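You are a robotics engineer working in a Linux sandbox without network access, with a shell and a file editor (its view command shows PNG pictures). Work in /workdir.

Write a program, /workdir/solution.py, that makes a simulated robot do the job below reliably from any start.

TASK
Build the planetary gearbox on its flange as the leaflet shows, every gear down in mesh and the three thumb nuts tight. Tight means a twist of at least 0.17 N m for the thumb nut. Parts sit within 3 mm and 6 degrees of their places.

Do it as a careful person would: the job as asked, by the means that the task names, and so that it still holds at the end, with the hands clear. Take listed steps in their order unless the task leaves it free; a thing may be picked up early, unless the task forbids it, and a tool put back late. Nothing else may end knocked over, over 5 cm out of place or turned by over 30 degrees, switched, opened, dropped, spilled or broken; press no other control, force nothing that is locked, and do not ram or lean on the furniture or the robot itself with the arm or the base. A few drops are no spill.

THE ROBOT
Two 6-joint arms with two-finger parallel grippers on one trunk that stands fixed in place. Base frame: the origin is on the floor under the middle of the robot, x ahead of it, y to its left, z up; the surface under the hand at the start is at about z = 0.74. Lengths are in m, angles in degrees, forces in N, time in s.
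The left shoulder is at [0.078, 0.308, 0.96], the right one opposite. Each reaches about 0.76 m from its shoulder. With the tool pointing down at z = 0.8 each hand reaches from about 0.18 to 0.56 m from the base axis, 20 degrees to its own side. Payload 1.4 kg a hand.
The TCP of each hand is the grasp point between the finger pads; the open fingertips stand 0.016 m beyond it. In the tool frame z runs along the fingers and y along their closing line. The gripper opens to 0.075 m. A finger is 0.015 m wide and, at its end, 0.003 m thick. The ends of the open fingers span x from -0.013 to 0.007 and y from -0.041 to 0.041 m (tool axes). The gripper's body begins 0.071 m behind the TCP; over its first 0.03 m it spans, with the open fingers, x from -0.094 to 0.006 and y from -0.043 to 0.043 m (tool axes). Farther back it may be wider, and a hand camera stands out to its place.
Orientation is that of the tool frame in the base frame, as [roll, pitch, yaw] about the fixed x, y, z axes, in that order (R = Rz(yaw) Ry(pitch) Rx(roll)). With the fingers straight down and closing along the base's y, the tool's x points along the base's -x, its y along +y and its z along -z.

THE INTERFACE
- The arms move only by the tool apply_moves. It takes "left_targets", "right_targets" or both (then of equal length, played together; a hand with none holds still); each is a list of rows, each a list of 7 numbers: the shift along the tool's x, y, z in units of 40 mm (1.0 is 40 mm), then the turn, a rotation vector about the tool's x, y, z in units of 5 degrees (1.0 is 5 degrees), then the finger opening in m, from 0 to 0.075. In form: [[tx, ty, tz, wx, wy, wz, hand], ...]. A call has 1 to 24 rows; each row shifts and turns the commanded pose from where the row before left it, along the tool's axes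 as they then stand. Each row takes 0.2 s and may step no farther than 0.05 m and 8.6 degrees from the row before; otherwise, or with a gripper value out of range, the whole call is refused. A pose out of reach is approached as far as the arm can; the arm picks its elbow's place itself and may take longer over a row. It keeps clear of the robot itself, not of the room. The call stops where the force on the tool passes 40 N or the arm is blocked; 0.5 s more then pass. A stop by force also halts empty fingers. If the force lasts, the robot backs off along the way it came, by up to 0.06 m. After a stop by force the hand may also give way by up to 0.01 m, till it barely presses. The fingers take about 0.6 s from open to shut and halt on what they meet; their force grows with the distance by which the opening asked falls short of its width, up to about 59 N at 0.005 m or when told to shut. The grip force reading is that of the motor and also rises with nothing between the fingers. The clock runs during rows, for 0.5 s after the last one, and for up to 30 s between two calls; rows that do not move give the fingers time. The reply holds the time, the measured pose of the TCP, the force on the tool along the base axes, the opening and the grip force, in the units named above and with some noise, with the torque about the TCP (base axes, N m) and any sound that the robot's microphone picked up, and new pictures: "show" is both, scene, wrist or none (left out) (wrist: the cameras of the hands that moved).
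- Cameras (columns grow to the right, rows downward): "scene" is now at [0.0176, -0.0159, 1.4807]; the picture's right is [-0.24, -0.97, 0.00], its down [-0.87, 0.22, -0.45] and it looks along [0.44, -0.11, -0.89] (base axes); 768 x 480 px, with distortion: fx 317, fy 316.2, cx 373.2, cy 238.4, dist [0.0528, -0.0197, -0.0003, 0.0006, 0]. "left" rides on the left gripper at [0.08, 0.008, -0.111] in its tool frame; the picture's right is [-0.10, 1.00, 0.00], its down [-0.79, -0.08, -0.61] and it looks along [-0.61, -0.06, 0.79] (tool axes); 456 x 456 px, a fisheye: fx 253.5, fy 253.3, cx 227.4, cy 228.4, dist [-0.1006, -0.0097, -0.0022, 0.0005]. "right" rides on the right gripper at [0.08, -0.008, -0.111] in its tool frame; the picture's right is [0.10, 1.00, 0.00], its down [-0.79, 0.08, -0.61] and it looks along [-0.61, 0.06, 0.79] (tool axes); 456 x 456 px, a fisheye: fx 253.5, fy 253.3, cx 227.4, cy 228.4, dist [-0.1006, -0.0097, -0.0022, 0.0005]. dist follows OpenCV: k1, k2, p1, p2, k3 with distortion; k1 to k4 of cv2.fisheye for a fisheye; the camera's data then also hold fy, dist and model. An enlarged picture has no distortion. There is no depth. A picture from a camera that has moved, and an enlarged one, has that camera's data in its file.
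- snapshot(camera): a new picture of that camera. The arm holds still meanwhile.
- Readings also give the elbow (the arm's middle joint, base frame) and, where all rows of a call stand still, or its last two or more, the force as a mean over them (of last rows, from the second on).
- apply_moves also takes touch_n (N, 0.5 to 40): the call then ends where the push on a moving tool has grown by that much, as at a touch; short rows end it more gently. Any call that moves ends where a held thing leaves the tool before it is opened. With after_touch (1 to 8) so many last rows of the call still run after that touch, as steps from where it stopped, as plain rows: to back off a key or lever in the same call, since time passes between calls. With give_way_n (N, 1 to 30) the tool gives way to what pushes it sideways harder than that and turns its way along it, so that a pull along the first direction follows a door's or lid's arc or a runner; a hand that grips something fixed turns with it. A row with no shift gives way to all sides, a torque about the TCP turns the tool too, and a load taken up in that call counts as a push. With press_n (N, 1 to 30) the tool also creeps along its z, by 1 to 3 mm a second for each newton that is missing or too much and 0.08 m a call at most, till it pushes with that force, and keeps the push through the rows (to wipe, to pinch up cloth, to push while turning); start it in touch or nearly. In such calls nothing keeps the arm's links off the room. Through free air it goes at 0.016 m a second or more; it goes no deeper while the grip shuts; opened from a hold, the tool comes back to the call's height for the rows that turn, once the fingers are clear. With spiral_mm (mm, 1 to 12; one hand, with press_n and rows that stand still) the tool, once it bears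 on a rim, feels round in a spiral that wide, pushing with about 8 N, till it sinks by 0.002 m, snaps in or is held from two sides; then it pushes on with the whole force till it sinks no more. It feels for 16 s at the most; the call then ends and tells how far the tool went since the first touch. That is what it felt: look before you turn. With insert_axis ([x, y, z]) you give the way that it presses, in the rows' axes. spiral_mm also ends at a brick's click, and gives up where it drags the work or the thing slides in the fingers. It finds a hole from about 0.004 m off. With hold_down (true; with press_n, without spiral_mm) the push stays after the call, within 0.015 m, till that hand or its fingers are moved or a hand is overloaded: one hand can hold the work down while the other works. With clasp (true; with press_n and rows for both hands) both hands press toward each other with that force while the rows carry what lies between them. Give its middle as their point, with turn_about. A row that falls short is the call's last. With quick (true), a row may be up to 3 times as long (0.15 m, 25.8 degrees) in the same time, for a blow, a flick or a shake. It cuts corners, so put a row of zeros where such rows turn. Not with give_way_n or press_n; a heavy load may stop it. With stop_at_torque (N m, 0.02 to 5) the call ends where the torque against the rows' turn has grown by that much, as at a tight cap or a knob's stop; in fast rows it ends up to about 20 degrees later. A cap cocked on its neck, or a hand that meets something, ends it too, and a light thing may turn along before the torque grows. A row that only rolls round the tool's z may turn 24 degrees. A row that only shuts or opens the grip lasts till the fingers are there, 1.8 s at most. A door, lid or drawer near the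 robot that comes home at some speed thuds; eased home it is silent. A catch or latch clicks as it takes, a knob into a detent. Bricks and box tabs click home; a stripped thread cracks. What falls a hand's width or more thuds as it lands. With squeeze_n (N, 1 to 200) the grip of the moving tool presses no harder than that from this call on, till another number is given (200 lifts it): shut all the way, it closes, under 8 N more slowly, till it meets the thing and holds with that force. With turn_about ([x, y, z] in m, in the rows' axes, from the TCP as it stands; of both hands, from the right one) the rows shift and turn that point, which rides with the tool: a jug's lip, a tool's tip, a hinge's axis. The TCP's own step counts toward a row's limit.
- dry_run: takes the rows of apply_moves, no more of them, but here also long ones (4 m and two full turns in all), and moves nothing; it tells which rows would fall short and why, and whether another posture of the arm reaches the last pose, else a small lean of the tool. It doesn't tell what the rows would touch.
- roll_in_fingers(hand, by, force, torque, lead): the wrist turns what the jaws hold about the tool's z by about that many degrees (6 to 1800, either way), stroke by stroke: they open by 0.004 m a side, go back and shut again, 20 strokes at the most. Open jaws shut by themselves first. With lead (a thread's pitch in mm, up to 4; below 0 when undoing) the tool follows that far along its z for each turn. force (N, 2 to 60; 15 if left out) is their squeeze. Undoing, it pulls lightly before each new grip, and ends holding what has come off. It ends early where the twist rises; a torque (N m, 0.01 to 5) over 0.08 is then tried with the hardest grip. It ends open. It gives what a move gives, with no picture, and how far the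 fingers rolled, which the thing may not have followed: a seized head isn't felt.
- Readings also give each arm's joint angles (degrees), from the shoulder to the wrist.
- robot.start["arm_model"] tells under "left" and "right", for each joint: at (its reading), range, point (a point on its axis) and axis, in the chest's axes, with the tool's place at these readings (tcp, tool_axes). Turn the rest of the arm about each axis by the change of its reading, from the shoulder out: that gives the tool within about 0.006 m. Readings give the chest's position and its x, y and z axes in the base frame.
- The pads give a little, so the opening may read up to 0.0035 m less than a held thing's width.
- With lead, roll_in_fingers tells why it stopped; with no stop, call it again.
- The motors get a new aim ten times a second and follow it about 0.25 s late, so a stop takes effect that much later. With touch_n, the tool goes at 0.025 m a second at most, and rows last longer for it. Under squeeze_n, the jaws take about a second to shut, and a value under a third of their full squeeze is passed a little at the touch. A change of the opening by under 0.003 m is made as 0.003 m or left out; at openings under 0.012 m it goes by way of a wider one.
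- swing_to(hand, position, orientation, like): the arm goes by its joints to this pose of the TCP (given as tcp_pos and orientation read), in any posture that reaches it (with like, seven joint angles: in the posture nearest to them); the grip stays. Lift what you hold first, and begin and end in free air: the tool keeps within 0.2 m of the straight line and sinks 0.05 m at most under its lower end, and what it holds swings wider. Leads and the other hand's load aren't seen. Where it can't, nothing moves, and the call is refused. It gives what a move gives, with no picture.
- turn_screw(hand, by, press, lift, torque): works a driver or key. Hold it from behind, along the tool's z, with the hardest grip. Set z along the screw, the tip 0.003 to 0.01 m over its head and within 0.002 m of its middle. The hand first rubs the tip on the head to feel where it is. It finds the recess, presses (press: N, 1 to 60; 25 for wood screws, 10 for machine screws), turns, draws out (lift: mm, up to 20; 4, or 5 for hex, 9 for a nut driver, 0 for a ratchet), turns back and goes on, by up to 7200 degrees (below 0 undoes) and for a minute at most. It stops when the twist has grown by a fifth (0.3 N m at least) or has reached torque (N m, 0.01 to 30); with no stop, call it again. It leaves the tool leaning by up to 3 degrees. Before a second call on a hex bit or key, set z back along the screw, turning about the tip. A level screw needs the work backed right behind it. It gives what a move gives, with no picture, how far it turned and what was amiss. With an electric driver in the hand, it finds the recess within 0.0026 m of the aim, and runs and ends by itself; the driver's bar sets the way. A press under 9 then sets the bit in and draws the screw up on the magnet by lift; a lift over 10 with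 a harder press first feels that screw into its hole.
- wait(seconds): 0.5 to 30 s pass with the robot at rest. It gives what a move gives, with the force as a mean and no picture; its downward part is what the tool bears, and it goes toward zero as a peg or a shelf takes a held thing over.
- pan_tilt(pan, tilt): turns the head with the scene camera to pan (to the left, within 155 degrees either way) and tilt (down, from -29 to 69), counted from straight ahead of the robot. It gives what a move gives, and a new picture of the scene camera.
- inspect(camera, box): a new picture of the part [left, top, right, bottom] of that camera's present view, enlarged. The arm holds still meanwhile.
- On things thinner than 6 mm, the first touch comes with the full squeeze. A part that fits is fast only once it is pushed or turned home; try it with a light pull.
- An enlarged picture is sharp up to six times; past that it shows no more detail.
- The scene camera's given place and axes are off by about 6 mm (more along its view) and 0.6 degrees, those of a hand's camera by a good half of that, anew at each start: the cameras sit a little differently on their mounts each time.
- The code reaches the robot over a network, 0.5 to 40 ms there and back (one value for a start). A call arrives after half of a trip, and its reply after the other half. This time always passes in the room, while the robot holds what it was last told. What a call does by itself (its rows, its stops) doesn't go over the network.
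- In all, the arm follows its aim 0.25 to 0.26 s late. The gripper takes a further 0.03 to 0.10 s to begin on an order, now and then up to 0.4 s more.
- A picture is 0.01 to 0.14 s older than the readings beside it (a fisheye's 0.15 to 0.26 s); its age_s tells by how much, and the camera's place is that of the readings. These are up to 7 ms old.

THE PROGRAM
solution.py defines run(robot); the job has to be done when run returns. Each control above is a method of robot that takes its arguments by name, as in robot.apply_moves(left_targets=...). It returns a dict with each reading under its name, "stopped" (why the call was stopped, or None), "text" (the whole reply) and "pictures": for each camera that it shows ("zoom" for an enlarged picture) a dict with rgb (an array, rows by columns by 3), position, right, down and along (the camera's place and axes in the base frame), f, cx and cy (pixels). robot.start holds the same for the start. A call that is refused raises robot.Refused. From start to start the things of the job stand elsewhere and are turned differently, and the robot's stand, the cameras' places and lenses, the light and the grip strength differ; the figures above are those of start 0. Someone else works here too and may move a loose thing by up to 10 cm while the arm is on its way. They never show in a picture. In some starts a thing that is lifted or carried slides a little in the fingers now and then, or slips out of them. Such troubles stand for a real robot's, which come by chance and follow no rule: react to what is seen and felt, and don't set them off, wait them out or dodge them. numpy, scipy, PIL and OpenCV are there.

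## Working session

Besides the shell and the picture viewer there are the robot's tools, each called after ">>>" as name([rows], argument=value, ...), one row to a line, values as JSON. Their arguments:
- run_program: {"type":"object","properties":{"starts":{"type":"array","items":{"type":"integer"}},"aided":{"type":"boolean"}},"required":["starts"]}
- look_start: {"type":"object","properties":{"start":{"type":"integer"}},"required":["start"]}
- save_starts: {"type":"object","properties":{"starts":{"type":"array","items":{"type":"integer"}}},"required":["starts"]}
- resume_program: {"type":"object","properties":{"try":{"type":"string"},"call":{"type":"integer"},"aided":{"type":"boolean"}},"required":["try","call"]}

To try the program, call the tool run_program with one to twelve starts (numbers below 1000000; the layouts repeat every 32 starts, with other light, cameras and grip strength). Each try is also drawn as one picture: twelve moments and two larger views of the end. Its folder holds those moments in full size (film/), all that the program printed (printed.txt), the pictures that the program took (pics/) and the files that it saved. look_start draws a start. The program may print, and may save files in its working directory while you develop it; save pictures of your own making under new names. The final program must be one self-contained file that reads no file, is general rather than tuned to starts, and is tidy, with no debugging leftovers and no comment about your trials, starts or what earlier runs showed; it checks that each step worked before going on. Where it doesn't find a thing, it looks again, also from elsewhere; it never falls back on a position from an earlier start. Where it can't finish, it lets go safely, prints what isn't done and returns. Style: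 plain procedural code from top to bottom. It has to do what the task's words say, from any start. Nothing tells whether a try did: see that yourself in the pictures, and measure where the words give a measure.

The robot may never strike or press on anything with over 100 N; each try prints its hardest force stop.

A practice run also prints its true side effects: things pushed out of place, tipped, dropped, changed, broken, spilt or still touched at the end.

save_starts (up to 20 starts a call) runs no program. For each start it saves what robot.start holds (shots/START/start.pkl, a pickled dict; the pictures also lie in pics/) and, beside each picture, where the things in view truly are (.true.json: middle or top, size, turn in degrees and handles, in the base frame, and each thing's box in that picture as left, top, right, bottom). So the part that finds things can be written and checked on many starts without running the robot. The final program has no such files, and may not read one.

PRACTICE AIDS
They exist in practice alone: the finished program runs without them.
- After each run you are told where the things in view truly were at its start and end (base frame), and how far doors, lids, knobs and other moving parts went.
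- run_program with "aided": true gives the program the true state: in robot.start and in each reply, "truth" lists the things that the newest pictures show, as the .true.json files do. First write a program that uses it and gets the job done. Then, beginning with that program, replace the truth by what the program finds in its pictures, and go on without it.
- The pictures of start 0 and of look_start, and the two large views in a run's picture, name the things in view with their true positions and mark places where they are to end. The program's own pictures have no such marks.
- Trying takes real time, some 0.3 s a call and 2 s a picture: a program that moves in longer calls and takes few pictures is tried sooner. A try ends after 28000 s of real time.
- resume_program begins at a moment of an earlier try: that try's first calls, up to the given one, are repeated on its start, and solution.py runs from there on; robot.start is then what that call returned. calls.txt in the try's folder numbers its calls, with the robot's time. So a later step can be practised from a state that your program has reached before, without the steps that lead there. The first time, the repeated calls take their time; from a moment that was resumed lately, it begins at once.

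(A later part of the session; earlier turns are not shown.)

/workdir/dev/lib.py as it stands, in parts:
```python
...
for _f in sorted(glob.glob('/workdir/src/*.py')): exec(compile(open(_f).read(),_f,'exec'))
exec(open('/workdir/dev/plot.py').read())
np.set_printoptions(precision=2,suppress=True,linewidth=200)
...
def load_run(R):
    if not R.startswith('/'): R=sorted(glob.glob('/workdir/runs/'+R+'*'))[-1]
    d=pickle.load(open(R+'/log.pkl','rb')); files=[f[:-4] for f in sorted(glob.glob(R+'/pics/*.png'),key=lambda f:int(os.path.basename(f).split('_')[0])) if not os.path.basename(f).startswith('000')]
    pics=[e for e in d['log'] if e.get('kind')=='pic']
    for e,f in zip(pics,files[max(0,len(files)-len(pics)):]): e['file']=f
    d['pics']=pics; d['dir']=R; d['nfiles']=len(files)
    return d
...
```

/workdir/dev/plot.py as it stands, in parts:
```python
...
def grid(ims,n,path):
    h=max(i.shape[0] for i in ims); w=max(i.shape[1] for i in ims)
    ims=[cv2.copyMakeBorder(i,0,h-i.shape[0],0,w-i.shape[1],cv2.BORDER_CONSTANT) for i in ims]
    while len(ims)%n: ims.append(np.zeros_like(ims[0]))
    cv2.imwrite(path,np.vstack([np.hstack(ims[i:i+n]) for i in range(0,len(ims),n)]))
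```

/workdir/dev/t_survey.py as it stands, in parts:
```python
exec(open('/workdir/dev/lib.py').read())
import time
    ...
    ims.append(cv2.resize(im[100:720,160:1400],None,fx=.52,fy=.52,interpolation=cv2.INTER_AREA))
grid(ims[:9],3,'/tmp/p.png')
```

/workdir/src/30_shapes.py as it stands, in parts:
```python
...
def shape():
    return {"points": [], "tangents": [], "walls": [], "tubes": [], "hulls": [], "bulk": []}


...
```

>>> run_program(starts=[0,1,2,3,4,5,6,7,8,9,10,11], aided=true)

```text
start 0: the program ran to its end; ended at 1183 s after 1015 calls; force stops 0; side effects: none; picture: runs/023_start0/film.png
truly, at the start (base frame, m): gearbox flange middle [0.568, 0.018, 0.791], turned 42.0 degrees; bronze bush middle [0.371, 0.133, 0.749], turned 156.0 degrees; blue output carrier middle [0.392, 0.291, 0.763], turned 165.0 degrees; orange sun carrier middle [0.419, -0.301, 0.76], turned -49.0 degrees; ring gear middle [0.518, 0.217, 0.753], turned 28.0 degrees; planet gear middle [0.633, 0.167, 0.749], turned -30.0 degrees; planet gear middle [0.373, 0.395, 0.749], turned -77.0 degrees; planet gear middle [0.6, 0.414, 0.749], turned -66.0 degrees; ring gear middle [0.585, -0.223, 0.753], turned -112.0 degrees; planet gear middle [0.561, -0.12, 0.749], turned -46.0 degrees; planet gear middle [0.309, 0.054, 0.749], turned -70.0 degrees; planet gear middle [0.358, -0.211, 0.749], turned 151.0 degrees; red sun gear middle [0.533, -0.344, 0.764], turned 177.0 degrees; gearbox cover middle [0.401, -0.042, 0.753], turned -98.0 degrees; thumb nut middle [0.406, -0.138, 0.746], turned -30.0 degrees; thumb nut middle [0.355, -0.392, 0.746], turned -120.0 degrees
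truly, at the end (base frame, m): gearbox flange middle [0.368, -0.076, 0.791], turned -49.0 degrees; bronze bush middle [0.368, -0.076, 0.759], turned -124.0 degrees; blue output carrier middle [0.368, -0.077, 0.769], turned -149.0 degrees; orange sun carrier middle [0.368, -0.077, 0.798], turned -3.0 degrees; ring gear middle [0.362, -0.075, 0.799], turned 71.0 degrees; planet gear middle [0.37, -0.053, 0.811], turned -81.0 degrees; planet gear middle [0.389, -0.09, 0.811], turned -140.0 degrees; planet gear middle [0.347, -0.088, 0.811], turned 124.0 degrees; ring gear middle [0.369, -0.083, 0.773], turned -169.0 degrees; planet gear middle [0.344, -0.077, 0.785], turned -85.0 degrees; planet gear middle [0.381, -0.098, 0.785], turned -58.0 degrees; planet gear middle [0.38, -0.056, 0.785], turned -175.0 degrees; red sun gear middle [0.369, -0.078, 0.826], turned -133.0 degrees; gearbox cover middle [0.438, -0.48, 0.753], turned -160.0 degrees; thumb nut middle [0.406, -0.138, 0.746], turned -30.0 degrees; thumb nut middle [0.355, -0.392, 0.746], turned -120.0 degrees
Setback: the cover is not where it was
Setback: the fingers did not close on the planet
Setback: the red is not in its place
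Setback: no red was found
Setback: no red was found
Setback: no red was found
Setback: no red was found
Setback: no red was found
Setback: no red was found
Not done: build in the red, build in the cover, build in the nut, build in the nut, build in the nut, tighten a nut, tighten a nut, tighten a nut.

start 1: the program ran to its end; ended at 2448 s after 1576 calls; force stops 1, the hardest at 41 N; side effects: none; picture: runs/023_start1/film.png
truly, at the start (base frame, m): gearbox flange middle [0.609, 0.05, 0.791], turned -90.0 degrees; bronze bush middle [0.452, 0.333, 0.749], turned 10.0 degrees; blue output carrier middle [0.656, 0.17, 0.763], turned 6.0 degrees; orange sun carrier middle [0.54, -0.307, 0.76], turned -87.0 degrees; ring gear middle [0.44, 0.439, 0.753], turned 94.0 degrees; planet gear middle [0.621, 0.266, 0.749], turned 3.0 degrees; planet gear middle [0.567, 0.386, 0.749], turned -123.0 degrees; planet gear middle [0.525, 0.257, 0.749], turned -117.0 degrees; ring gear middle [0.642, -0.114, 0.753], turned -25.0 degrees; planet gear middle [0.654, -0.221, 0.749], turned 17.0 degrees; planet gear middle [0.533, -0.149, 0.749], turned 143.0 degrees; planet gear middle [0.451, -0.259, 0.749], turned -47.0 degrees; red sun gear middle [0.48, -0.095, 0.764], turned -118.0 degrees; gearbox cover middle [0.415, 0.122, 0.753], turned -28.0 degrees; thumb nut middle [0.506, -0.389, 0.746], turned -47.0 degrees; thumb nut middle [0.552, -0.24, 0.746], turned 7.0 degrees
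truly, at the end (base frame, m): gearbox flange middle [0.41, 0.143, 0.791], turned -5.0 degrees; bronze bush middle [0.41, 0.143, 0.759], turned -25.0 degrees; orange sun carrier middle [0.411, 0.142, 0.798], turned -8.0 degrees; ring gear middle [0.404, 0.141, 0.773], turned 115.0 degrees; planet gear middle [0.41, 0.167, 0.785], turned -50.0 degrees; planet gear middle [0.39, 0.13, 0.785], turned -139.0 degrees; ring gear middle [0.404, 0.14, 0.799], turned 115.0 degrees; planet gear middle [0.414, 0.166, 0.811], turned 0.0 degrees; planet gear middle [0.389, 0.133, 0.811], turned -180.0 degrees; planet gear middle [0.43, 0.128, 0.811], turned -34.0 degrees; red sun gear middle [0.411, 0.143, 0.826], turned -75.0 degrees; gearbox cover middle [0.411, 0.149, 0.825], turned -5.0 degrees; thumb nut middle [0.45, 0.114, 0.833], turned -10.0 degrees; thumb nut middle [0.365, 0.122, 0.833], turned 18.0 degrees; thumb nut middle [0.414, 0.192, 0.833], turned 175.0 degrees; carrier holder middle [0.444, 0.255, 0.753], turned -90.0 degrees
Setback: the flange would not slide
Setback: the planet is not where it was
The gearbox is built and its nuts are tight.

start 2: the program ran to its end; ended at 2032 s after 1328 calls; force stops 0; side effects: none; picture: runs/023_start2/film.png
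truly, at the start (base frame, m): gearbox flange middle [0.507, 0.029, 0.791], turned -85.0 degrees; bronze bush middle [0.401, 0.35, 0.749], turned 41.0 degrees; blue output carrier middle [0.33, 0.176, 0.761], turned 154.0 degrees; orange sun carrier middle [0.435, -0.159, 0.76], turned -179.0 degrees; ring gear middle [0.528, 0.18, 0.753], turned -152.0 degrees; planet gear middle [0.544, 0.413, 0.749], turned 21.0 degrees; planet gear middle [0.528, 0.296, 0.749], turned -2.0 degrees; planet gear middle [0.435, 0.45, 0.749], turned -122.0 degrees; ring gear middle [0.545, -0.134, 0.753], turned 18.0 degrees; planet gear middle [0.648, -0.202, 0.749], turned -134.0 degrees; planet gear middle [0.297, -0.165, 0.749], turned 50.0 degrees; planet gear middle [0.35, -0.03, 0.749], turned -60.0 degrees; red sun gear middle [0.42, -0.085, 0.764], turned 160.0 degrees; gearbox cover middle [0.316, 0.07, 0.753], turned -82.0 degrees; thumb nut middle [0.464, -0.35, 0.746], turned 91.0 degrees; thumb nut middle [0.485, -0.3, 0.746], turned 100.0 degrees
truly, at the end (base frame, m): gearbox flange middle [0.357, 0.065, 0.791], turned -54.0 degrees; bronze bush middle [0.358, 0.065, 0.759], turned -44.0 degrees; blue output carrier middle [0.358, 0.065, 0.769], turned 59.0 degrees; orange sun carrier middle [0.358, 0.065, 0.798], turned -172.0 degrees; ring gear middle [0.358, 0.059, 0.773], turned -174.0 degrees; planet gear middle [0.361, 0.041, 0.811], turned -58.0 degrees; planet gear middle [0.379, 0.077, 0.785], turned 21.0 degrees; planet gear middle [0.357, 0.04, 0.785], turned 111.0 degrees; ring gear middle [0.351, 0.067, 0.799], turned 66.0 degrees; planet gear middle [0.336, 0.074, 0.811], turned -56.0 degrees; planet gear middle [0.377, 0.079, 0.811], turned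 65.0 degrees; planet gear middle [0.338, 0.077, 0.785], turned -11.0 degrees; red sun gear middle [0.358, 0.064, 0.826], turned -168.0 degrees; gearbox cover middle [0.363, 0.068, 0.825], turned -54.0 degrees; thumb nut middle [0.397, 0.094, 0.833], turned 115.0 degrees; thumb nut middle [0.313, 0.085, 0.833], turned 116.0 degrees
Setback: the ring is not where it was
The gearbox is built and its nuts are tight.

start 3: the program ran to its end; ended at 943 s after 701 calls; force stops 0; side effects: none; picture: runs/023_start3/film.png
truly, at the start (base frame, m): gearbox flange middle [0.465, 0.041, 0.791], turned 86.0 degrees; bronze bush middle [0.551, 0.349, 0.749], turned -115.0 degrees; blue output carrier middle [0.399, 0.176, 0.763], turned 135.0 degrees; orange sun carrier middle [0.389, -0.371, 0.76], turned -57.0 degrees; ring gear middle [0.558, 0.239, 0.753], turned -72.0 degrees; planet gear middle [0.323, 0.32, 0.749], turned 19.0 degrees; planet gear middle [0.451, 0.491, 0.749], turned -170.0 degrees; planet gear middle [0.3, 0.37, 0.749], turned 83.0 degrees; ring gear middle [0.464, -0.143, 0.753], turned 96.0 degrees; planet gear middle [0.422, -0.24, 0.749], turned -58.0 degrees; planet gear middle [0.368, -0.11, 0.749], turned -172.0 degrees; planet gear middle [0.565, -0.227, 0.749], turned 113.0 degrees; red sun gear middle [0.289, 0.189, 0.764], turned 1.0 degrees; gearbox cover middle [0.309, 0.058, 0.753], turned -74.0 degrees; thumb nut middle [0.622, -0.045, 0.746], turned 171.0 degrees; thumb nut middle [0.299, -0.135, 0.746], turned -57.0 degrees
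truly, at the end (base frame, m): gearbox flange middle [0.379, 0.062, 0.791], turned 82.0 degrees; bronze bush middle [0.379, 0.062, 0.759], turned 97.0 degrees; blue output carrier middle [0.379, 0.062, 0.769], turned 78.0 degrees; orange sun carrier middle [0.38, 0.063, 0.798], turned 4.0 degrees; ring gear middle [0.383, 0.068, 0.773], turned -38.0 degrees; planet gear middle [0.395, 0.08, 0.785], turned 60.0 degrees; planet gear middle [0.355, 0.067, 0.785], turned 180.0 degrees; planet gear middle [0.386, 0.04, 0.785], turned -33.0 degrees; ring gear middle [0.373, 0.064, 0.799], turned 82.0 degrees; planet gear middle [0.359, 0.05, 0.811], turned -59.0 degrees; planet gear middle [0.401, 0.052, 0.811], turned 174.0 degrees; planet gear middle [0.378, 0.087, 0.811], turned -122.0 degrees; red sun gear middle [0.289, 0.189, 0.764], turned 1.0 degrees; gearbox cover middle [0.429, 0.358, 0.753], turned -14.0 degrees; thumb nut middle [0.622, -0.045, 0.746], turned 171.0 degrees; thumb nut middle [0.299, -0.135, 0.746], turned -57.0 degrees
Setback: the fingers did not close on the planet
Setback: the arm was stopped on its way
Setback: the fingers did not close on the planet
Setback: the hand was stopped on its way down
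Setback: the planet slipped out of the fingers
Setback: the planet is not where it was
Setback: no way was found to move the planet
Not done: build in the planet, build in the red, build in the cover, build in the nut, build in the nut, build in the nut, tighten a nut, tighten a nut, tighten a nut.

start 4: the program ran to its end; ended at 1521 s after 1132 calls; force stops 0; side effects: none; picture: runs/023_start4/film.png
truly, at the start (base frame, m): gearbox flange middle [0.474, 0.05, 0.791], turned -90.0 degrees; bronze bush middle [0.319, 0.181, 0.749], turned 111.0 degrees; blue output carrier middle [0.405, 0.417, 0.763], turned 163.0 degrees; orange sun carrier middle [0.498, -0.269, 0.76], turned 116.0 degrees; ring gear middle [0.455, 0.199, 0.753], turned 166.0 degrees; planet gear middle [0.403, 0.308, 0.749], turned -143.0 degrees; planet gear middle [0.571, 0.294, 0.749], turned -94.0 degrees; planet gear middle [0.616, 0.111, 0.749], turned -50.0 degrees; ring gear middle [0.541, -0.099, 0.753], turned 127.0 degrees; planet gear middle [0.369, -0.327, 0.749], turned 131.0 degrees; planet gear middle [0.34, -0.086, 0.749], turned -141.0 degrees; planet gear middle [0.391, -0.167, 0.749], turned 152.0 degrees; red sun gear middle [0.353, -0.268, 0.764], turned -170.0 degrees; gearbox cover middle [0.307, 0.025, 0.753], turned -88.0 degrees; thumb nut middle [0.535, -0.366, 0.746], turned -164.0 degrees; thumb nut middle [0.649, -0.256, 0.746], turned -118.0 degrees
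truly, at the end (base frame, m): gearbox flange middle [0.361, 0.097, 0.791], turned -23.0 degrees; bronze bush middle [0.362, 0.097, 0.759], turned 37.0 degrees; blue output carrier middle [0.362, 0.097, 0.769], turned 100.0 degrees; orange sun carrier middle [0.363, 0.097, 0.798], turned 170.0 degrees; ring gear middle [0.355, 0.096, 0.773], turned 97.0 degrees; planet gear middle [0.377, 0.078, 0.785], turned 178.0 degrees; planet gear middle [0.338, 0.093, 0.785], turned -119.0 degrees; planet gear middle [0.344, 0.112, 0.811], turned -111.0 degrees; ring gear middle [0.366, 0.091, 0.799], turned -143.0 degrees; planet gear middle [0.385, 0.105, 0.811], turned 161.0 degrees; planet gear middle [0.37, 0.12, 0.785], turned -85.0 degrees; planet gear middle [0.358, 0.073, 0.811], turned -171.0 degrees; red sun gear middle [0.362, 0.096, 0.826], turned -119.0 degrees; gearbox cover middle [0.364, 0.102, 0.825], turned -23.0 degrees; thumb nut middle [0.391, 0.057, 0.838], turned -112.0 degrees; thumb nut middle [0.344, -0.006, 0.746], turned 161.0 degrees
Setback: the planet is not where it was
Setback: the orange is not where it was
Setback: the fingers did not close on the nut
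Setback: the fingers did not close on the nut
Setback: the fingers did not close on the nut
Setback: the fingers did not close on the nut
Setback: the fingers did not close on the nut
Setback: the fingers did not close on the nut
Setback: the arm was stopped on its way
Setback: the nut slipped out of the fingers
Not done: build in the nut, tighten a nut, tighten a nut, tighten a nut.

start 5: the program ran to its end; ended at 2096 s after 1369 calls; force stops 0; side effects: none; picture: runs/023_start5/film.png
truly, at the start (base frame, m): gearbox flange middle [0.494, 0.093, 0.791], turned -35.0 degrees; bronze bush middle [0.292, 0.435, 0.749], turned 148.0 degrees; blue output carrier middle [0.381, 0.357, 0.761], turned 149.0 degrees; orange sun carrier middle [0.396, -0.317, 0.76], turned -72.0 degrees; ring gear middle [0.497, 0.25, 0.753], turned -91.0 degrees; planet gear middle [0.576, 0.349, 0.749], turned 95.0 degrees; planet gear middle [0.299, 0.194, 0.749], turned -163.0 degrees; planet gear middle [0.349, 0.207, 0.749], turned -18.0 degrees; ring gear middle [0.468, -0.082, 0.753], turned -33.0 degrees; planet gear middle [0.578, -0.087, 0.749], turned 170.0 degrees; planet gear middle [0.28, -0.085, 0.749], turned 23.0 degrees; planet gear middle [0.393, -0.187, 0.749], turned -161.0 degrees; red sun gear middle [0.3, -0.147, 0.764], turned 145.0 degrees; gearbox cover middle [0.322, 0.072, 0.753], turned -67.0 degrees; thumb nut middle [0.604, -0.188, 0.746], turned 4.0 degrees; thumb nut middle [0.396, -0.236, 0.746], turned -22.0 degrees
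truly, at the end (base frame, m): gearbox flange middle [0.356, 0.079, 0.791], turned 9.0 degrees; bronze bush middle [0.356, 0.078, 0.759], turned 79.0 degrees; blue output carrier middle [0.357, 0.078, 0.769], turned 125.0 degrees; orange sun carrier middle [0.358, 0.078, 0.798], turned 20.0 degrees; ring gear middle [0.362, 0.076, 0.773], turned -111.0 degrees; planet gear middle [0.381, 0.074, 0.811], turned 17.0 degrees; planet gear middle [0.379, 0.068, 0.785], turned 167.0 degrees; planet gear middle [0.355, 0.102, 0.785], turned -69.0 degrees; ring gear middle [0.356, 0.085, 0.799], turned 9.0 degrees; planet gear middle [0.349, 0.101, 0.811], turned -77.0 degrees; planet gear middle [0.337, 0.064, 0.785], turned 45.0 degrees; planet gear middle [0.342, 0.06, 0.811], turned -165.0 degrees; red sun gear middle [0.357, 0.078, 0.826], turned 148.0 degrees; gearbox cover middle [0.362, 0.076, 0.825], turned -111.0 degrees; thumb nut middle [0.349, 0.127, 0.833], turned 7.0 degrees; thumb nut middle [0.318, 0.048, 0.833], turned -17.0 degrees
The gearbox is built and its nuts are tight.

start 6: the program ran to its end; ended at 2234 s after 1518 calls; force stops 0; side effects: none; picture: runs/023_start6/film.png
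truly, at the start (base frame, m): gearbox flange middle [0.504, 0.058, 0.791], turned -70.0 degrees; bronze bush middle [0.39, 0.184, 0.749], turned -66.0 degrees; blue output carrier middle [0.553, 0.419, 0.763], turned 128.0 degrees; orange sun carrier middle [0.305, -0.325, 0.76], turned -93.0 degrees; ring gear middle [0.505, 0.229, 0.753], turned -84.0 degrees; planet gear middle [0.288, 0.215, 0.749], turned 155.0 degrees; planet gear middle [0.284, 0.157, 0.749], turned 102.0 degrees; planet gear middle [0.408, 0.452, 0.749], turned -2.0 degrees; ring gear middle [0.501, -0.128, 0.753], turned -90.0 degrees; planet gear middle [0.418, -0.134, 0.749], turned -99.0 degrees; red sun gear middle [0.343, -0.124, 0.764], turned 124.0 degrees; gearbox cover middle [0.33, 0.061, 0.753], turned -93.0 degrees; thumb nut middle [0.394, -0.067, 0.746], turned -86.0 degrees; thumb nut middle [0.326, -0.058, 0.746], turned -14.0 degrees; thumb nut middle [0.428, -0.326, 0.746], turned 81.0 degrees; carrier holder middle [0.344, 0.255, 0.753], turned -90.0 degrees
truly, at the end (base frame, m): gearbox flange middle [0.359, 0.1, 0.791], turned 4.0 degrees; bronze bush middle [0.359, 0.1, 0.759], turned -116.0 degrees; blue output carrier middle [0.359, 0.1, 0.769], turned 171.0 degrees; orange sun carrier middle [0.358, 0.1, 0.798], turned 12.0 degrees; ring gear middle [0.365, 0.098, 0.773], turned -116.0 degrees; planet gear middle [0.381, 0.109, 0.785], turned 146.0 degrees; planet gear middle [0.355, 0.076, 0.785], turned 150.0 degrees; planet gear middle [0.34, 0.115, 0.785], turned -93.0 degrees; ring gear middle [0.365, 0.097, 0.799], turned -116.0 degrees; planet gear middle [0.381, 0.093, 0.811], turned -13.0 degrees; planet gear middle [0.34, 0.084, 0.811], turned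 -71.0 degrees; planet gear middle [0.353, 0.124, 0.811], turned -75.0 degrees; red sun gear middle [0.359, 0.1, 0.826], turned 157.0 degrees; gearbox cover middle [0.365, 0.097, 0.825], turned -116.0 degrees; thumb nut middle [0.403, 0.078, 0.833], turned -99.0 degrees; thumb nut middle [0.318, 0.073, 0.833], turned -35.0 degrees
Setback: the arm was stopped on its way
Setback: the ring slipped out of the fingers
Setback: the fingers did not close on the planet
Setback: the fingers did not close on the planet
Setback: the fingers did not close on the planet
Setback: the arm was stopped on its way
Setback: the planet slipped out of the fingers
The gearbox is built and its nuts are tight.

start 7: the program ran to its end; ended at 2120 s after 1379 calls; force stops 0; side effects: none; picture: runs/023_start7/film.png
truly, at the start (base frame, m): gearbox flange middle [0.57, -0.131, 0.791], turned -19.0 degrees; bronze bush middle [0.535, 0.257, 0.749], turned -174.0 degrees; blue output carrier middle [0.617, 0.08, 0.763], turned -159.0 degrees; orange sun carrier middle [0.341, 0.01, 0.76], turned 4.0 degrees; ring gear middle [0.508, 0.043, 0.753], turned 174.0 degrees; planet gear middle [0.482, 0.198, 0.749], turned 89.0 degrees; planet gear middle [0.343, 0.302, 0.749], turned 126.0 degrees; planet gear middle [0.516, 0.145, 0.749], turned -34.0 degrees; ring gear middle [0.482, -0.307, 0.753], turned 86.0 degrees; planet gear middle [0.373, -0.35, 0.749], turned -152.0 degrees; planet gear middle [0.5, -0.533, 0.749], turned 111.0 degrees; planet gear middle [0.478, -0.401, 0.749], turned 16.0 degrees; red sun gear middle [0.585, -0.376, 0.764], turned 100.0 degrees; gearbox cover middle [0.406, -0.12, 0.753], turned -139.0 degrees; thumb nut middle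 [0.466, -0.465, 0.746], turned 7.0 degrees; thumb nut middle [0.377, -0.26, 0.746], turned -132.0 degrees
truly, at the end (base frame, m): gearbox flange middle [0.377, -0.104, 0.791], turned -76.0 degrees; orange sun carrier middle [0.377, -0.104, 0.798], turned -36.0 degrees; ring gear middle [0.375, -0.11, 0.799], turned 164.0 degrees; planet gear middle [0.391, -0.085, 0.811], turned 55.0 degrees; planet gear middle [0.387, -0.126, 0.811], turned 53.0 degrees; planet gear middle [0.353, -0.101, 0.811], turned -39.0 degrees; ring gear middle [0.375, -0.11, 0.773], turned 164.0 degrees; planet gear middle [0.4, -0.097, 0.785], turned -113.0 degrees; planet gear middle [0.359, -0.087, 0.785], turned -83.0 degrees; planet gear middle [0.371, -0.127, 0.785], turned 101.0 degrees; red sun gear middle [0.377, -0.104, 0.826], turned 144.0 degrees; gearbox cover middle [0.383, -0.102, 0.825], turned -76.0 degrees; thumb nut middle [0.363, -0.151, 0.833], turned 29.0 degrees; thumb nut middle [0.343, -0.069, 0.833], turned -133.0 degrees; thumb nut middle [0.424, -0.092, 0.833], turned -6.0 degrees
Setback: the cover is not where it was
Setback: the fingers landed on something by the blue
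The gearbox is built and its nuts are tight.

start 8: the program ran to its end; ended at 1066 s after 895 calls; force stops 0; side effects: none; picture: runs/023_start8/film.png
truly, at the start (base frame, m): gearbox flange middle [0.526, 0.085, 0.791], turned 112.0 degrees; bronze bush middle [0.426, 0.455, 0.749], turned 78.0 degrees; blue output carrier middle [0.5, 0.38, 0.763], turned -7.0 degrees; orange sun carrier middle [0.303, -0.078, 0.76], turned -93.0 degrees; ring gear middle [0.551, 0.241, 0.753], turned -105.0 degrees; planet gear middle [0.442, 0.296, 0.749], turned -151.0 degrees; planet gear middle [0.403, 0.165, 0.749], turned 6.0 degrees; planet gear middle [0.623, 0.405, 0.749], turned 87.0 degrees; ring gear middle [0.516, -0.069, 0.753], turned 102.0 degrees; planet gear middle [0.312, -0.002, 0.749], turned 26.0 degrees; planet gear middle [0.404, -0.005, 0.749], turned -149.0 degrees; planet gear middle [0.463, -0.247, 0.749], turned -57.0 degrees; red sun gear middle [0.465, -0.187, 0.764], turned 171.0 degrees; gearbox cover middle [0.3, 0.131, 0.753], turned -34.0 degrees; thumb nut middle [0.574, -0.318, 0.746], turned 115.0 degrees; thumb nut middle [0.355, -0.153, 0.746], turned 161.0 degrees
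truly, at the end (base frame, m): gearbox flange middle [0.348, 0.092, 0.791], turned 120.0 degrees; bronze bush middle [0.348, 0.092, 0.759], turned 8.0 degrees; blue output carrier middle [0.348, 0.093, 0.769], turned -24.0 degrees; orange sun carrier middle [0.35, 0.092, 0.798], turned -67.0 degrees; ring gear middle [0.354, 0.089, 0.773], turned -120.0 degrees; planet gear middle [0.359, 0.115, 0.785], turned 109.0 degrees; planet gear middle [0.363, 0.073, 0.785], turned 46.0 degrees; planet gear middle [0.33, 0.107, 0.811], turned 14.0 degrees; ring gear middle [0.343, 0.089, 0.799], turned 120.0 degrees; planet gear middle [0.324, 0.09, 0.785], turned -37.0 degrees; planet gear middle [0.347, 0.068, 0.811], turned -171.0 degrees; planet gear middle [0.372, 0.102, 0.811], turned -43.0 degrees; red sun gear middle [0.351, 0.092, 0.826], turned -146.0 degrees; gearbox cover middle [0.312, 0.495, 0.753], turned 26.0 degrees; thumb nut middle [0.574, -0.318, 0.746], turned 115.0 degrees; thumb nut middle [0.355, -0.153, 0.746], turned 161.0 degrees
Setback: the red is not in its place
Setback: no red was found
Setback: no red was found
Setback: no red was found
Setback: no red was found
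Setback: no red was found
Setback: no red was found
Not done: build in the red, build in the cover, build in the nut, build in the nut, build in the nut, tighten a nut, tighten a nut, tighten a nut.

start 9: the program ran to its end; ended at 2786 s after 1831 calls; force stops 0; side effects: none; picture: runs/023_start9/film.png
truly, at the start (base frame, m): gearbox flange middle [0.612, -0.006, 0.791], turned -74.0 degrees; bronze bush middle [0.4, 0.27, 0.749], turned -41.0 degrees; blue output carrier middle [0.448, 0.197, 0.761], turned 100.0 degrees; orange sun carrier middle [0.523, -0.475, 0.76], turned 174.0 degrees; ring gear middle [0.653, 0.153, 0.753], turned -62.0 degrees; planet gear middle [0.418, 0.11, 0.749], turned -171.0 degrees; planet gear middle [0.715, 0.327, 0.749], turned -125.0 degrees; planet gear middle [0.5, 0.229, 0.749], turned 46.0 degrees; ring gear middle [0.591, -0.168, 0.753], turned -179.0 degrees; planet gear middle [0.655, -0.297, 0.749], turned -46.0 degrees; planet gear middle [0.432, -0.249, 0.749], turned 90.0 degrees; planet gear middle [0.502, -0.089, 0.749], turned -4.0 degrees; red sun gear middle [0.55, -0.349, 0.764], turned 26.0 degrees; gearbox cover middle [0.393, -0.066, 0.753], turned -35.0 degrees; thumb nut middle [0.538, -0.399, 0.746], turned 179.0 degrees; thumb nut middle [0.473, -0.183, 0.746], turned -71.0 degrees
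truly, at the end (base frame, m): gearbox flange middle [0.421, -0.143, 0.791], turned -78.0 degrees; bronze bush middle [0.422, -0.143, 0.759], turned -67.0 degrees; blue output carrier middle [0.422, -0.143, 0.769], turned 65.0 degrees; orange sun carrier middle [0.423, -0.142, 0.798], turned -170.0 degrees; ring gear middle [0.428, -0.141, 0.799], turned -78.0 degrees; planet gear middle [0.424, -0.167, 0.785], turned 179.0 degrees; planet gear middle [0.427, -0.166, 0.811], turned -164.0 degrees; planet gear middle [0.4, -0.134, 0.811], turned 13.0 degrees; ring gear middle [0.428, -0.142, 0.773], turned -78.0 degrees; planet gear middle [0.441, -0.127, 0.811], turned -40.0 degrees; planet gear middle [0.442, -0.129, 0.785], turned 59.0 degrees; planet gear middle [0.4, -0.132, 0.785], turned 57.0 degrees; red sun gear middle [0.422, -0.143, 0.826], turned 35.0 degrees; gearbox cover middle [0.428, -0.141, 0.825], turned -78.0 degrees; thumb nut middle [0.389, -0.106, 0.833], turned -175.0 degrees; thumb nut middle [0.406, -0.189, 0.833], turned -97.0 degrees
Setback: the bush is not where it was
Setback: the planet is not where it was
Setback: the red would not go in
The gearbox is built and its nuts are tight.

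start 10: the program ran to its end; ended at 2448 s after 1599 calls; force stops 0; side effects: none; picture: runs/023_start10/film.png
truly, at the start (base frame, m): gearbox flange middle [0.589, -0.034, 0.791], turned 34.0 degrees; bronze bush middle [0.415, 0.042, 0.749], turned 178.0 degrees; blue output carrier middle [0.374, 0.205, 0.763], turned 136.0 degrees; orange sun carrier middle [0.485, -0.216, 0.76], turned -102.0 degrees; ring gear middle [0.548, 0.133, 0.753], turned -102.0 degrees; planet gear middle [0.556, 0.261, 0.749], turned -66.0 degrees; planet gear middle [0.534, 0.355, 0.749], turned -128.0 degrees; planet gear middle [0.679, 0.243, 0.749], turned 2.0 degrees; ring gear middle [0.592, -0.271, 0.753], turned -180.0 degrees; planet gear middle [0.609, -0.553, 0.749], turned 24.0 degrees; planet gear middle [0.511, -0.503, 0.749], turned -56.0 degrees; planet gear middle [0.412, -0.22, 0.749], turned 99.0 degrees; red sun gear middle [0.448, -0.295, 0.764], turned -81.0 degrees; gearbox cover middle [0.434, -0.068, 0.753], turned -91.0 degrees; thumb nut middle [0.46, -0.342, 0.746], turned 127.0 degrees; thumb nut middle [0.686, -0.339, 0.746], turned 177.0 degrees
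truly, at the end (base frame, m): gearbox flange middle [0.427, -0.177, 0.791], turned -44.0 degrees; bronze bush middle [0.427, -0.177, 0.759], turned -96.0 degrees; blue output carrier middle [0.427, -0.178, 0.769], turned 123.0 degrees; orange sun carrier middle [0.427, -0.179, 0.798], turned -96.0 degrees; ring gear middle [0.429, -0.184, 0.799], turned -164.0 degrees; planet gear middle [0.417, -0.157, 0.811], turned -121.0 degrees; planet gear middle [0.451, -0.181, 0.811], turned 120.0 degrees; planet gear middle [0.413, -0.198, 0.811], turned -32.0 degrees; ring gear middle [0.429, -0.184, 0.773], turned -164.0 degrees; planet gear middle [0.407, -0.191, 0.785], turned 39.0 degrees; planet gear middle [0.448, -0.189, 0.785], turned 43.0 degrees; planet gear middle [0.426, -0.154, 0.785], turned 131.0 degrees; red sun gear middle [0.427, -0.178, 0.826], turned -71.0 degrees; gearbox cover middle [0.429, -0.184, 0.825], turned -164.0 degrees; thumb nut middle [0.441, -0.224, 0.833], turned 109.0 degrees; thumb nut middle [0.38, -0.165, 0.833], turned -152.0 degrees
Setback: the fingers landed on something by the planet
Setback: the ring slipped out of the fingers
Setback: the fingers did not close on the nut
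The gearbox is built and its nuts are tight.

start 11: the program ran to its end; ended at 1006 s after 821 calls; force stops 0; side effects: none; picture: runs/023_start11/film.png
truly, at the start (base frame, m): gearbox flange middle [0.472, -0.075, 0.791], turned -95.0 degrees; bronze bush middle [0.454, 0.196, 0.749], turned 123.0 degrees; blue output carrier middle [0.548, 0.187, 0.763], turned 110.0 degrees; orange sun carrier middle [0.452, -0.539, 0.76], turned -59.0 degrees; ring gear middle [0.513, 0.076, 0.753], turned -7.0 degrees; planet gear middle [0.285, 0.158, 0.749], turned -50.0 degrees; planet gear middle [0.576, -0.035, 0.749], turned 55.0 degrees; planet gear middle [0.42, 0.113, 0.749], turned 103.0 degrees; ring gear middle [0.451, -0.266, 0.753], turned 6.0 degrees; planet gear middle [0.578, -0.496, 0.749], turned 22.0 degrees; planet gear middle [0.356, -0.185, 0.749], turned 149.0 degrees; planet gear middle [0.359, -0.255, 0.749], turned -53.0 degrees; red sun gear middle [0.542, -0.415, 0.764], turned 127.0 degrees; gearbox cover middle [0.318, -0.039, 0.753], turned -116.0 degrees; thumb nut middle [0.308, -0.346, 0.746], turned 15.0 degrees; thumb nut middle [0.392, -0.375, 0.746], turned -126.0 degrees
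truly, at the end (base frame, m): gearbox flange middle [0.355, -0.045, 0.791], turned -39.0 degrees; bronze bush middle [0.355, -0.045, 0.759], turned 53.0 degrees; blue output carrier middle [0.355, -0.045, 0.769], turned 131.0 degrees; orange sun carrier middle [0.355, -0.045, 0.798], turned 36.0 degrees; ring gear middle [0.36, -0.04, 0.799], turned -39.0 degrees; planet gear middle [0.378, -0.053, 0.785], turned -79.0 degrees; planet gear middle [0.345, -0.067, 0.811], turned 57.0 degrees; planet gear middle [0.341, -0.025, 0.811], turned 50.0 degrees; ring gear middle [0.349, -0.045, 0.773], turned 81.0 degrees; planet gear middle [0.379, -0.043, 0.811], turned 48.0 degrees; planet gear middle [0.337, -0.061, 0.785], turned 163.0 degrees; planet gear middle [0.351, -0.021, 0.785], turned -45.0 degrees; red sun gear middle [0.354, -0.044, 0.826], turned -160.0 degrees; gearbox cover middle [0.325, -0.471, 0.753], turned 154.0 degrees; thumb nut middle [0.308, -0.346, 0.746], turned 15.0 degrees; thumb nut middle [0.392, -0.375, 0.746], turned -126.0 degrees
Setback: the red is not in its place
Setback: no red was found
Setback: no red was found
Setback: no red was found
Setback: no red was found
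Setback: no red was found
Setback: no red was found
Not done: build in the red, build in the cover, build in the nut, build in the nut, build in the nut, tighten a nut, tighten a nut, tighten a nut.
```

```bash
cd /workdir; cp -r src old/src_run023; for s in 0 1 2 3 4 5 6 7 8 9 10 11; do echo "== $s"; grep -E 'STOP|SETBACK|Error|SEATED red' runs/023_start$s/log.txt | grep -v 'no red was' | sed "s/'run', 'do_next_piece', //" | cut -c1-150; done
```

```text
== 0
 115.0 p25  SETBACK the cover is not where it was ['prepare_work_spot', 'shift_thing', 'look_first', 'find_loose', 'lose']
 832.7 p150 SETBACK the fingers did not close on the planet ['build_next', 'take', 'close_on']
1125.9 p219 SEATED red sup 0.40 [-0.01 -0.   -1.36  0.13  0.02  3.76]
1125.9 p219 SETBACK the red is not in its place ['build_next', 'check_seated', 'lose']
== 1
 230.7 p35  STOP/SOUND left stopped in row 1 (left hand): the force on the tool passed its limit at 41 N (the readings are from after the stop); the c
 231.4 p35  SETBACK the flange would not slide ['prepare_work_spot', 'draw_flange', 'pull_to']
 909.6 p134 SETBACK the planet is not where it was ['build_next', 'shift_thing', 'look_first', 'find_loose', 'lose']
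1358.9 p202 SEATED red sup 0.79 [ 0.25  0.44  1.93 -0.49  0.36  0.47]
== 2
 356.4 p57  SETBACK the ring is not where it was ['build_next', 'look_first', 'find_loose', 'lose']
 973.8 p165 SEATED red sup 0.46 [ 0.01 -0.03 -0.65 -0.11 -0.38  2.96]
== 3
 783.9 p123 SETBACK the fingers did not close on the planet ['build_next', 'take', 'close_on']
 805.2 p130 STOP fell short [-0.01  2.56 -3.5   0.6   0.64  0.53]
 805.9 p130 SETBACK the arm was stopped on its way ['build_next', 'look_first', 'travel']
 838.6 p139 SETBACK the fingers did not close on the planet ['build_next', 'take', 'close_on']
 901.6 p153 STOP/SOUND right stopped in row 5 (right hand): the held thing left the tool; the commanded pose is now the measured one []
 902.4 p153 SETBACK the hand was stopped on its way down ['build_next', 'fit_in', 'lower']
 906.8 p153 SETBACK the planet slipped out of the fingers ['free_hands', 'set_aside', 'check_hold', 'check_grip', 'lose']
 930.2 p162 SETBACK the planet is not where it was ['build_next', 'look_first', 'find_loose', 'lose']
 941.3 p169 SETBACK no way was found to move the planet ['build_next', 'shift_thing', 'plan']
== 4
 404.0 p68  SETBACK the planet is not where it was ['build_next', 'look_first', 'find_loose', 'lose']
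 563.4 p95  SETBACK the orange is not where it was ['build_next', 'look_first', 'find_loose', 'lose']
1031.9 p182 SEATED red sup 0.82 [-0.05 -0.01  1.38  0.01 -0.21 -0.41]
1230.7 p220 SETBACK the fingers did not close on the nut ['build_next', 'shift_thing', 'take', 'close_on']
1265.9 p231 SETBACK the fingers did not close on the nut ['build_next', 'shift_thing', 'take', 'close_on']
1301.4 p242 SETBACK the fingers did not close on the nut ['build_next', 'shift_thing', 'take', 'close_on']
1337.4 p252 SETBACK the fingers did not close on the nut ['build_next', 'shift_thing', 'take', 'close_on']
1373.8 p263 SETBACK the fingers did not close on the nut ['build_next', 'shift_thing', 'take', 'close_on']
1413.0 p273 SETBACK the fingers did not close on the nut ['build_next', 'shift_thing', 'take', 'close_on']
1504.5 p288 STOP/SOUND left stopped in row 8 (left hand): the held thing left the tool; the commanded pose is now the measured one [('heard', 'thud')]
1505.2 p288 SETBACK the arm was stopped on its way ['build_next', 'fit_in', 'travel']
== 5
1023.6 p174 SEATED red sup 0.81 [ 0.18 -0.3   0.5   0.28 -0.13  0.2 ]
== 6
 346.4 p61  STOP/SOUND left stopped in row 9 (left hand): the held thing left the tool; the commanded pose is now the measured one [('heard', 'thud')]
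 347.1 p61  SETBACK the arm was stopped on its way ['build_next', 'fit_in', 'travel']
 350.2 p61  SETBACK the ring slipped out of the fingers ['free_hands', 'set_aside', 'check_hold', 'check_grip', 'lose']
 771.7 p138 SETBACK the fingers did not close on the planet ['build_next', 'take', 'close_on']
 804.7 p147 SETBACK the fingers did not close on the planet ['build_next', 'take', 'close_on']
 843.4 p156 SETBACK the fingers did not close on the planet ['build_next', 'take', 'close_on']
 945.9 p181 STOP/SOUND right stopped in row 7 (right hand): the held thing left the tool; the commanded pose is now the measured one []
 946.6 p181 SETBACK the arm was stopped on its way ['build_next', 'shift_thing', 'put_down', 'travel']
 950.4 p181 SETBACK the planet slipped out of the fingers ['free_hands', 'set_aside', 'check_hold', 'check_grip', 'lose']
1120.4 p219 SEATED red sup 0.76 [-0.1   0.07 -0.25  0.37 -0.28  0.18]
== 7
 118.1 p25  SETBACK the cover is not where it was ['prepare_work_spot', 'shift_thing', 'look_first', 'find_loose', 'lose']
 351.5 p59  SETBACK the fingers landed on something by the blue ['build_next', 'shift_thing', 'take', 'close_on']
1107.0 p188 SEATED red sup 0.73 [ 0.22 -0.35  0.14  0.47 -0.08  1.23]
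== 8
1009.6 p168 SEATED red sup 0.39 [ -0.04  -0.02  -3.99   0.09  -0.29 -14.18]
1009.6 p168 SETBACK the red is not in its place ['build_next', 'check_seated', 'lose']
== 9
 322.1 p54  SETBACK the bush is not where it was ['build_next', 'shift_thing', 'look_first', 'find_loose', 'lose']
 748.6 p126 SETBACK the planet is not where it was ['build_next', 'take', 'close_on', 'find_loose', 'lose']
 752.3 p126 STOP fell short [ 0.04  2.72 -4.73  2.74 -0.    0.05]
1689.8 p267 SETBACK the red would not go in ['build_next', 'fit_in']
1773.0 p285 SEATED red sup 0.78 [-0.03 -0.24  0.14  0.48 -0.13  0.63]
== 10
 640.4 p104 SETBACK the fingers landed on something by the planet ['build_next', 'shift_thing', 'take', 'close_on']
 878.2 p144 STOP/SOUND right stopped in row 8 (right hand): the held thing left the tool; the commanded pose is now the measured one []
 881.8 p144 SETBACK the ring slipped out of the fingers ['build_next', 'take', 'check_hold', 'check_grip', 'lose']
1371.2 p211 SEATED red sup 0.79 [-0.04 -0.17  1.71 -0.24  0.1   0.4 ]
1537.3 p237 SETBACK the fingers did not close on the nut ['build_next', 'shift_thing', 'take', 'close_on']
== 11
 950.9 p149 SEATED red sup 0.41 [ -0.02  -0.01  -0.92  -0.03  -0.5  -11.42]
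 950.9 p149 SETBACK the red is not in its place ['build_next', 'check_seated', 'lose']
```

```bash
cd /workdir && cat > dev/multi.py <<'E'
# usage: multi.py ncols size RUN:n RUN:n ... [-p] -> /tmp/p.png
import sys; sys.path.insert(0,'/workdir/dev')
exec(open('/workdir/dev/lib.py').read())
ncols=int(sys.argv[1]); size=int(sys.argv[2]); plain='-p' in sys.argv; ims=[]; cache={}
for a in sys.argv[3:]:
    if a=='-p': continue
    r,n=a.split(':'); r=r if 'start' in r else r.replace('/','_start'); n=int(n)
    d=cache.setdefault(r,None) or load_run(r); cache[r]=d
    e={e['n']:e for e in d['pics']}[n]; im=cv2.imread(e['file']+'.png'); k=size/max(im.shape[:2])
    im=cv2.resize(im,None,fx=k,fy=k,interpolation=cv2.INTER_AREA if k<1 else cv2.INTER_CUBIC); t=a.split('/')[-1]
    im=np.pad(im,((0,size-im.shape[0]),(0,size-im.shape[1]),(0,0)))
    for j,f in enumerate([f for f in d['log'] if f.get('kind')=='fit' and f['n']==n]):
        t+=' %.2f'%f['support']
        if not plain:
            for u in f['pixels']: cv2.circle(im,(int(((u[0]+.5)*k-.5)*8),int(((u[1]+.5)*k-.5)*8)),5,[(0,255,0),(255,0,255),(255,255,0),(0,0,255)][j%4],-1,cv2.LINE_AA,3)
    cv2.putText(im,t[:30],(4,14),0,.5,(0,0,0),3); cv2.putText(im,t[:30],(4,14),0,.5,(255,255,255),1); ims.append(im)
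grid(ims,ncols,'/tmp/p.png')
E
python3 dev/multi.py 3 456 023/0:219 023/8:168 023/11:149 023/2:165 023/5:174 023/6:219 -p; for s in 0 8 11; do grep -B12 'SEATED red' runs/023_start$s/log.txt | cut -c1-150; done
```

```text
1108.0 p218 locate right flange sup 0.77 miss [-0.84 -0.11  0.04 -0.11  0.06  0.02] surprise 1.17 radius 4.00
1108.0 p218    left [-0.45 -0.12 -0.05 -0.09  0.05  0.02] T [367.12 -89.1 ] -79.12
1108.0 p218    carrier 0.79 [-0.04  0.06 -0.02  0.19  0.27  0.23]
1112.2 p218    settled 2 [ 0.42  0.06 -0.16 -0.09 -0.58 -1.17]
1113.9 p218    dipped -3.81 [-1.83 -0.64 14.17 -0.2   1.12  1.11]
1115.6 p218    lower left 7.04 stuck 0 [-0.31 -0.11 -0.08  0.37 -0.44] F [1.14 0.01 2.86]
1117.4 p218    lower left 1.26 stuck 0 [-0.92 -1.33 -0.04  0.23 -0.08] F [0.82 0.67 4.2 ]
1119.1 p218    lower left 1.28 stuck 1 [-0.8  -1.65 -0.07  0.24 -0.08] F [2.13 1.23 6.52]
1119.1 p218 FIT red left 1.28 of 18.00
1125.9 p219 locate right flange sup 0.77 miss [-0.48  0.45  0.23 -0.05 -0.02  0.08] surprise 1.06 radius 4.00
1125.9 p219    left [-0.28  0.3   0.08 -0.04 -0.01  0.05] T [366.97 -88.91] -79.10
1125.9 p219    carrier 0.83 [-0.06 -0.14  0.15  0.42  0.27 -0.13]
1125.9 p219 SEATED red sup 0.40 [-0.01 -0.   -1.36  0.13  0.02  3.76]
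 997.2 p165    settled 6 [ 0.14 -0.01 -0.02 -0.31 -0.38  0.04]
 997.2 p166 hold red sup 0.79 change [-0.07 -0.11  0.04 -0.19  0.13  0.25] tilt 0.72
 997.2 p167 locate right flange sup 0.71 miss [-0.17 -0.1   0.19 -0.01  0.04 -0.06] surprise 0.43 radius 4.00
 997.2 p167    left [-0.12 -0.04  0.06 -0.01  0.04 -0.03] T [352.25  94.22] -29.64
 997.2 p167    carrier 0.76 [ 0.    0.    0.11 -0.18  0.04 -0.04]
 999.6 p167    dipped -5.28 [-0.63 -1.44 12.66 -0.29  0.95  0.36]
1001.3 p167    lower left 1.99 stuck 0 [-0.39 -1.92 -0.4   0.27 -0.13] F [1.34 0.76 2.28]
1003.0 p167    lower left 1.29 stuck 1 [-0.29 -1.52 -0.04  0.05 -0.2 ] F [1.21 1.34 6.48]
1003.0 p167 FIT red left 1.29 of 18.00
1009.6 p168 locate right flange sup 0.68 miss [-0.93  0.85  0.32  0.01  0.02  0.35] surprise 3.44 radius 4.00
1009.6 p168    left [-0.74  0.71  0.17  0.01  0.02  0.21] T [352.15  94.32] -29.57
1009.6 p168    carrier 0.74 [ 0.2  -1.07  0.21  0.13 -0.12 -0.37]
1009.6 p168 SEATED red sup 0.39 [ -0.04  -0.02  -3.99   0.09  -0.29 -14.18]
 933.9 p148 locate right flange sup 0.72 miss [-0.51  0.14  0.08  0.06  0.12  0.02] surprise 0.99 radius 4.00
 933.9 p148    left [-0.33  0.12  0.01  0.05  0.1   0.01] T [344.37 -53.44] 51.63
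 933.9 p148    carrier 0.79 [-0.04 -0.08  0.06 -0.19 -0.1  -0.2 ]
 937.1 p148    settled 2 [-0.18 -0.11  0.06  0.62  0.07 -0.95]
 938.8 p148    dipped -3.12 [-0.57 -0.52 14.86 -0.85  0.3   0.95]
 940.6 p148    lower left 4.23 stuck 0 [-2.46 -0.73 -0.2   0.29  0.26] F [1.2  1.82 2.05]
 942.4 p148    lower left 1.60 stuck 0 [-2.07 -0.67 -0.12  0.14  0.26] F [0.4  0.98 5.99]
 944.1 p148    lower left 1.62 stuck 1 [-2.06 -0.23 -0.12  0.05  0.24] F [2.4  2.27 8.06]
 944.1 p148 FIT red left 1.62 of 18.00
 950.9 p149 locate right flange sup 0.73 miss [-0.46  0.6   0.16  0.09  0.11  0.03] surprise 1.34 radius 4.00
 950.9 p149    left [-0.33  0.44  0.07  0.08  0.09  0.02] T [344.36 -53.35] 51.65
 950.9 p149    carrier 0.79 [-1.15 -0.31  0.21  0.25 -0.24 -0.51]
 950.9 p149 SEATED red sup 0.41 [ -0.02  -0.01  -0.92  -0.03  -0.5  -11.42]
```

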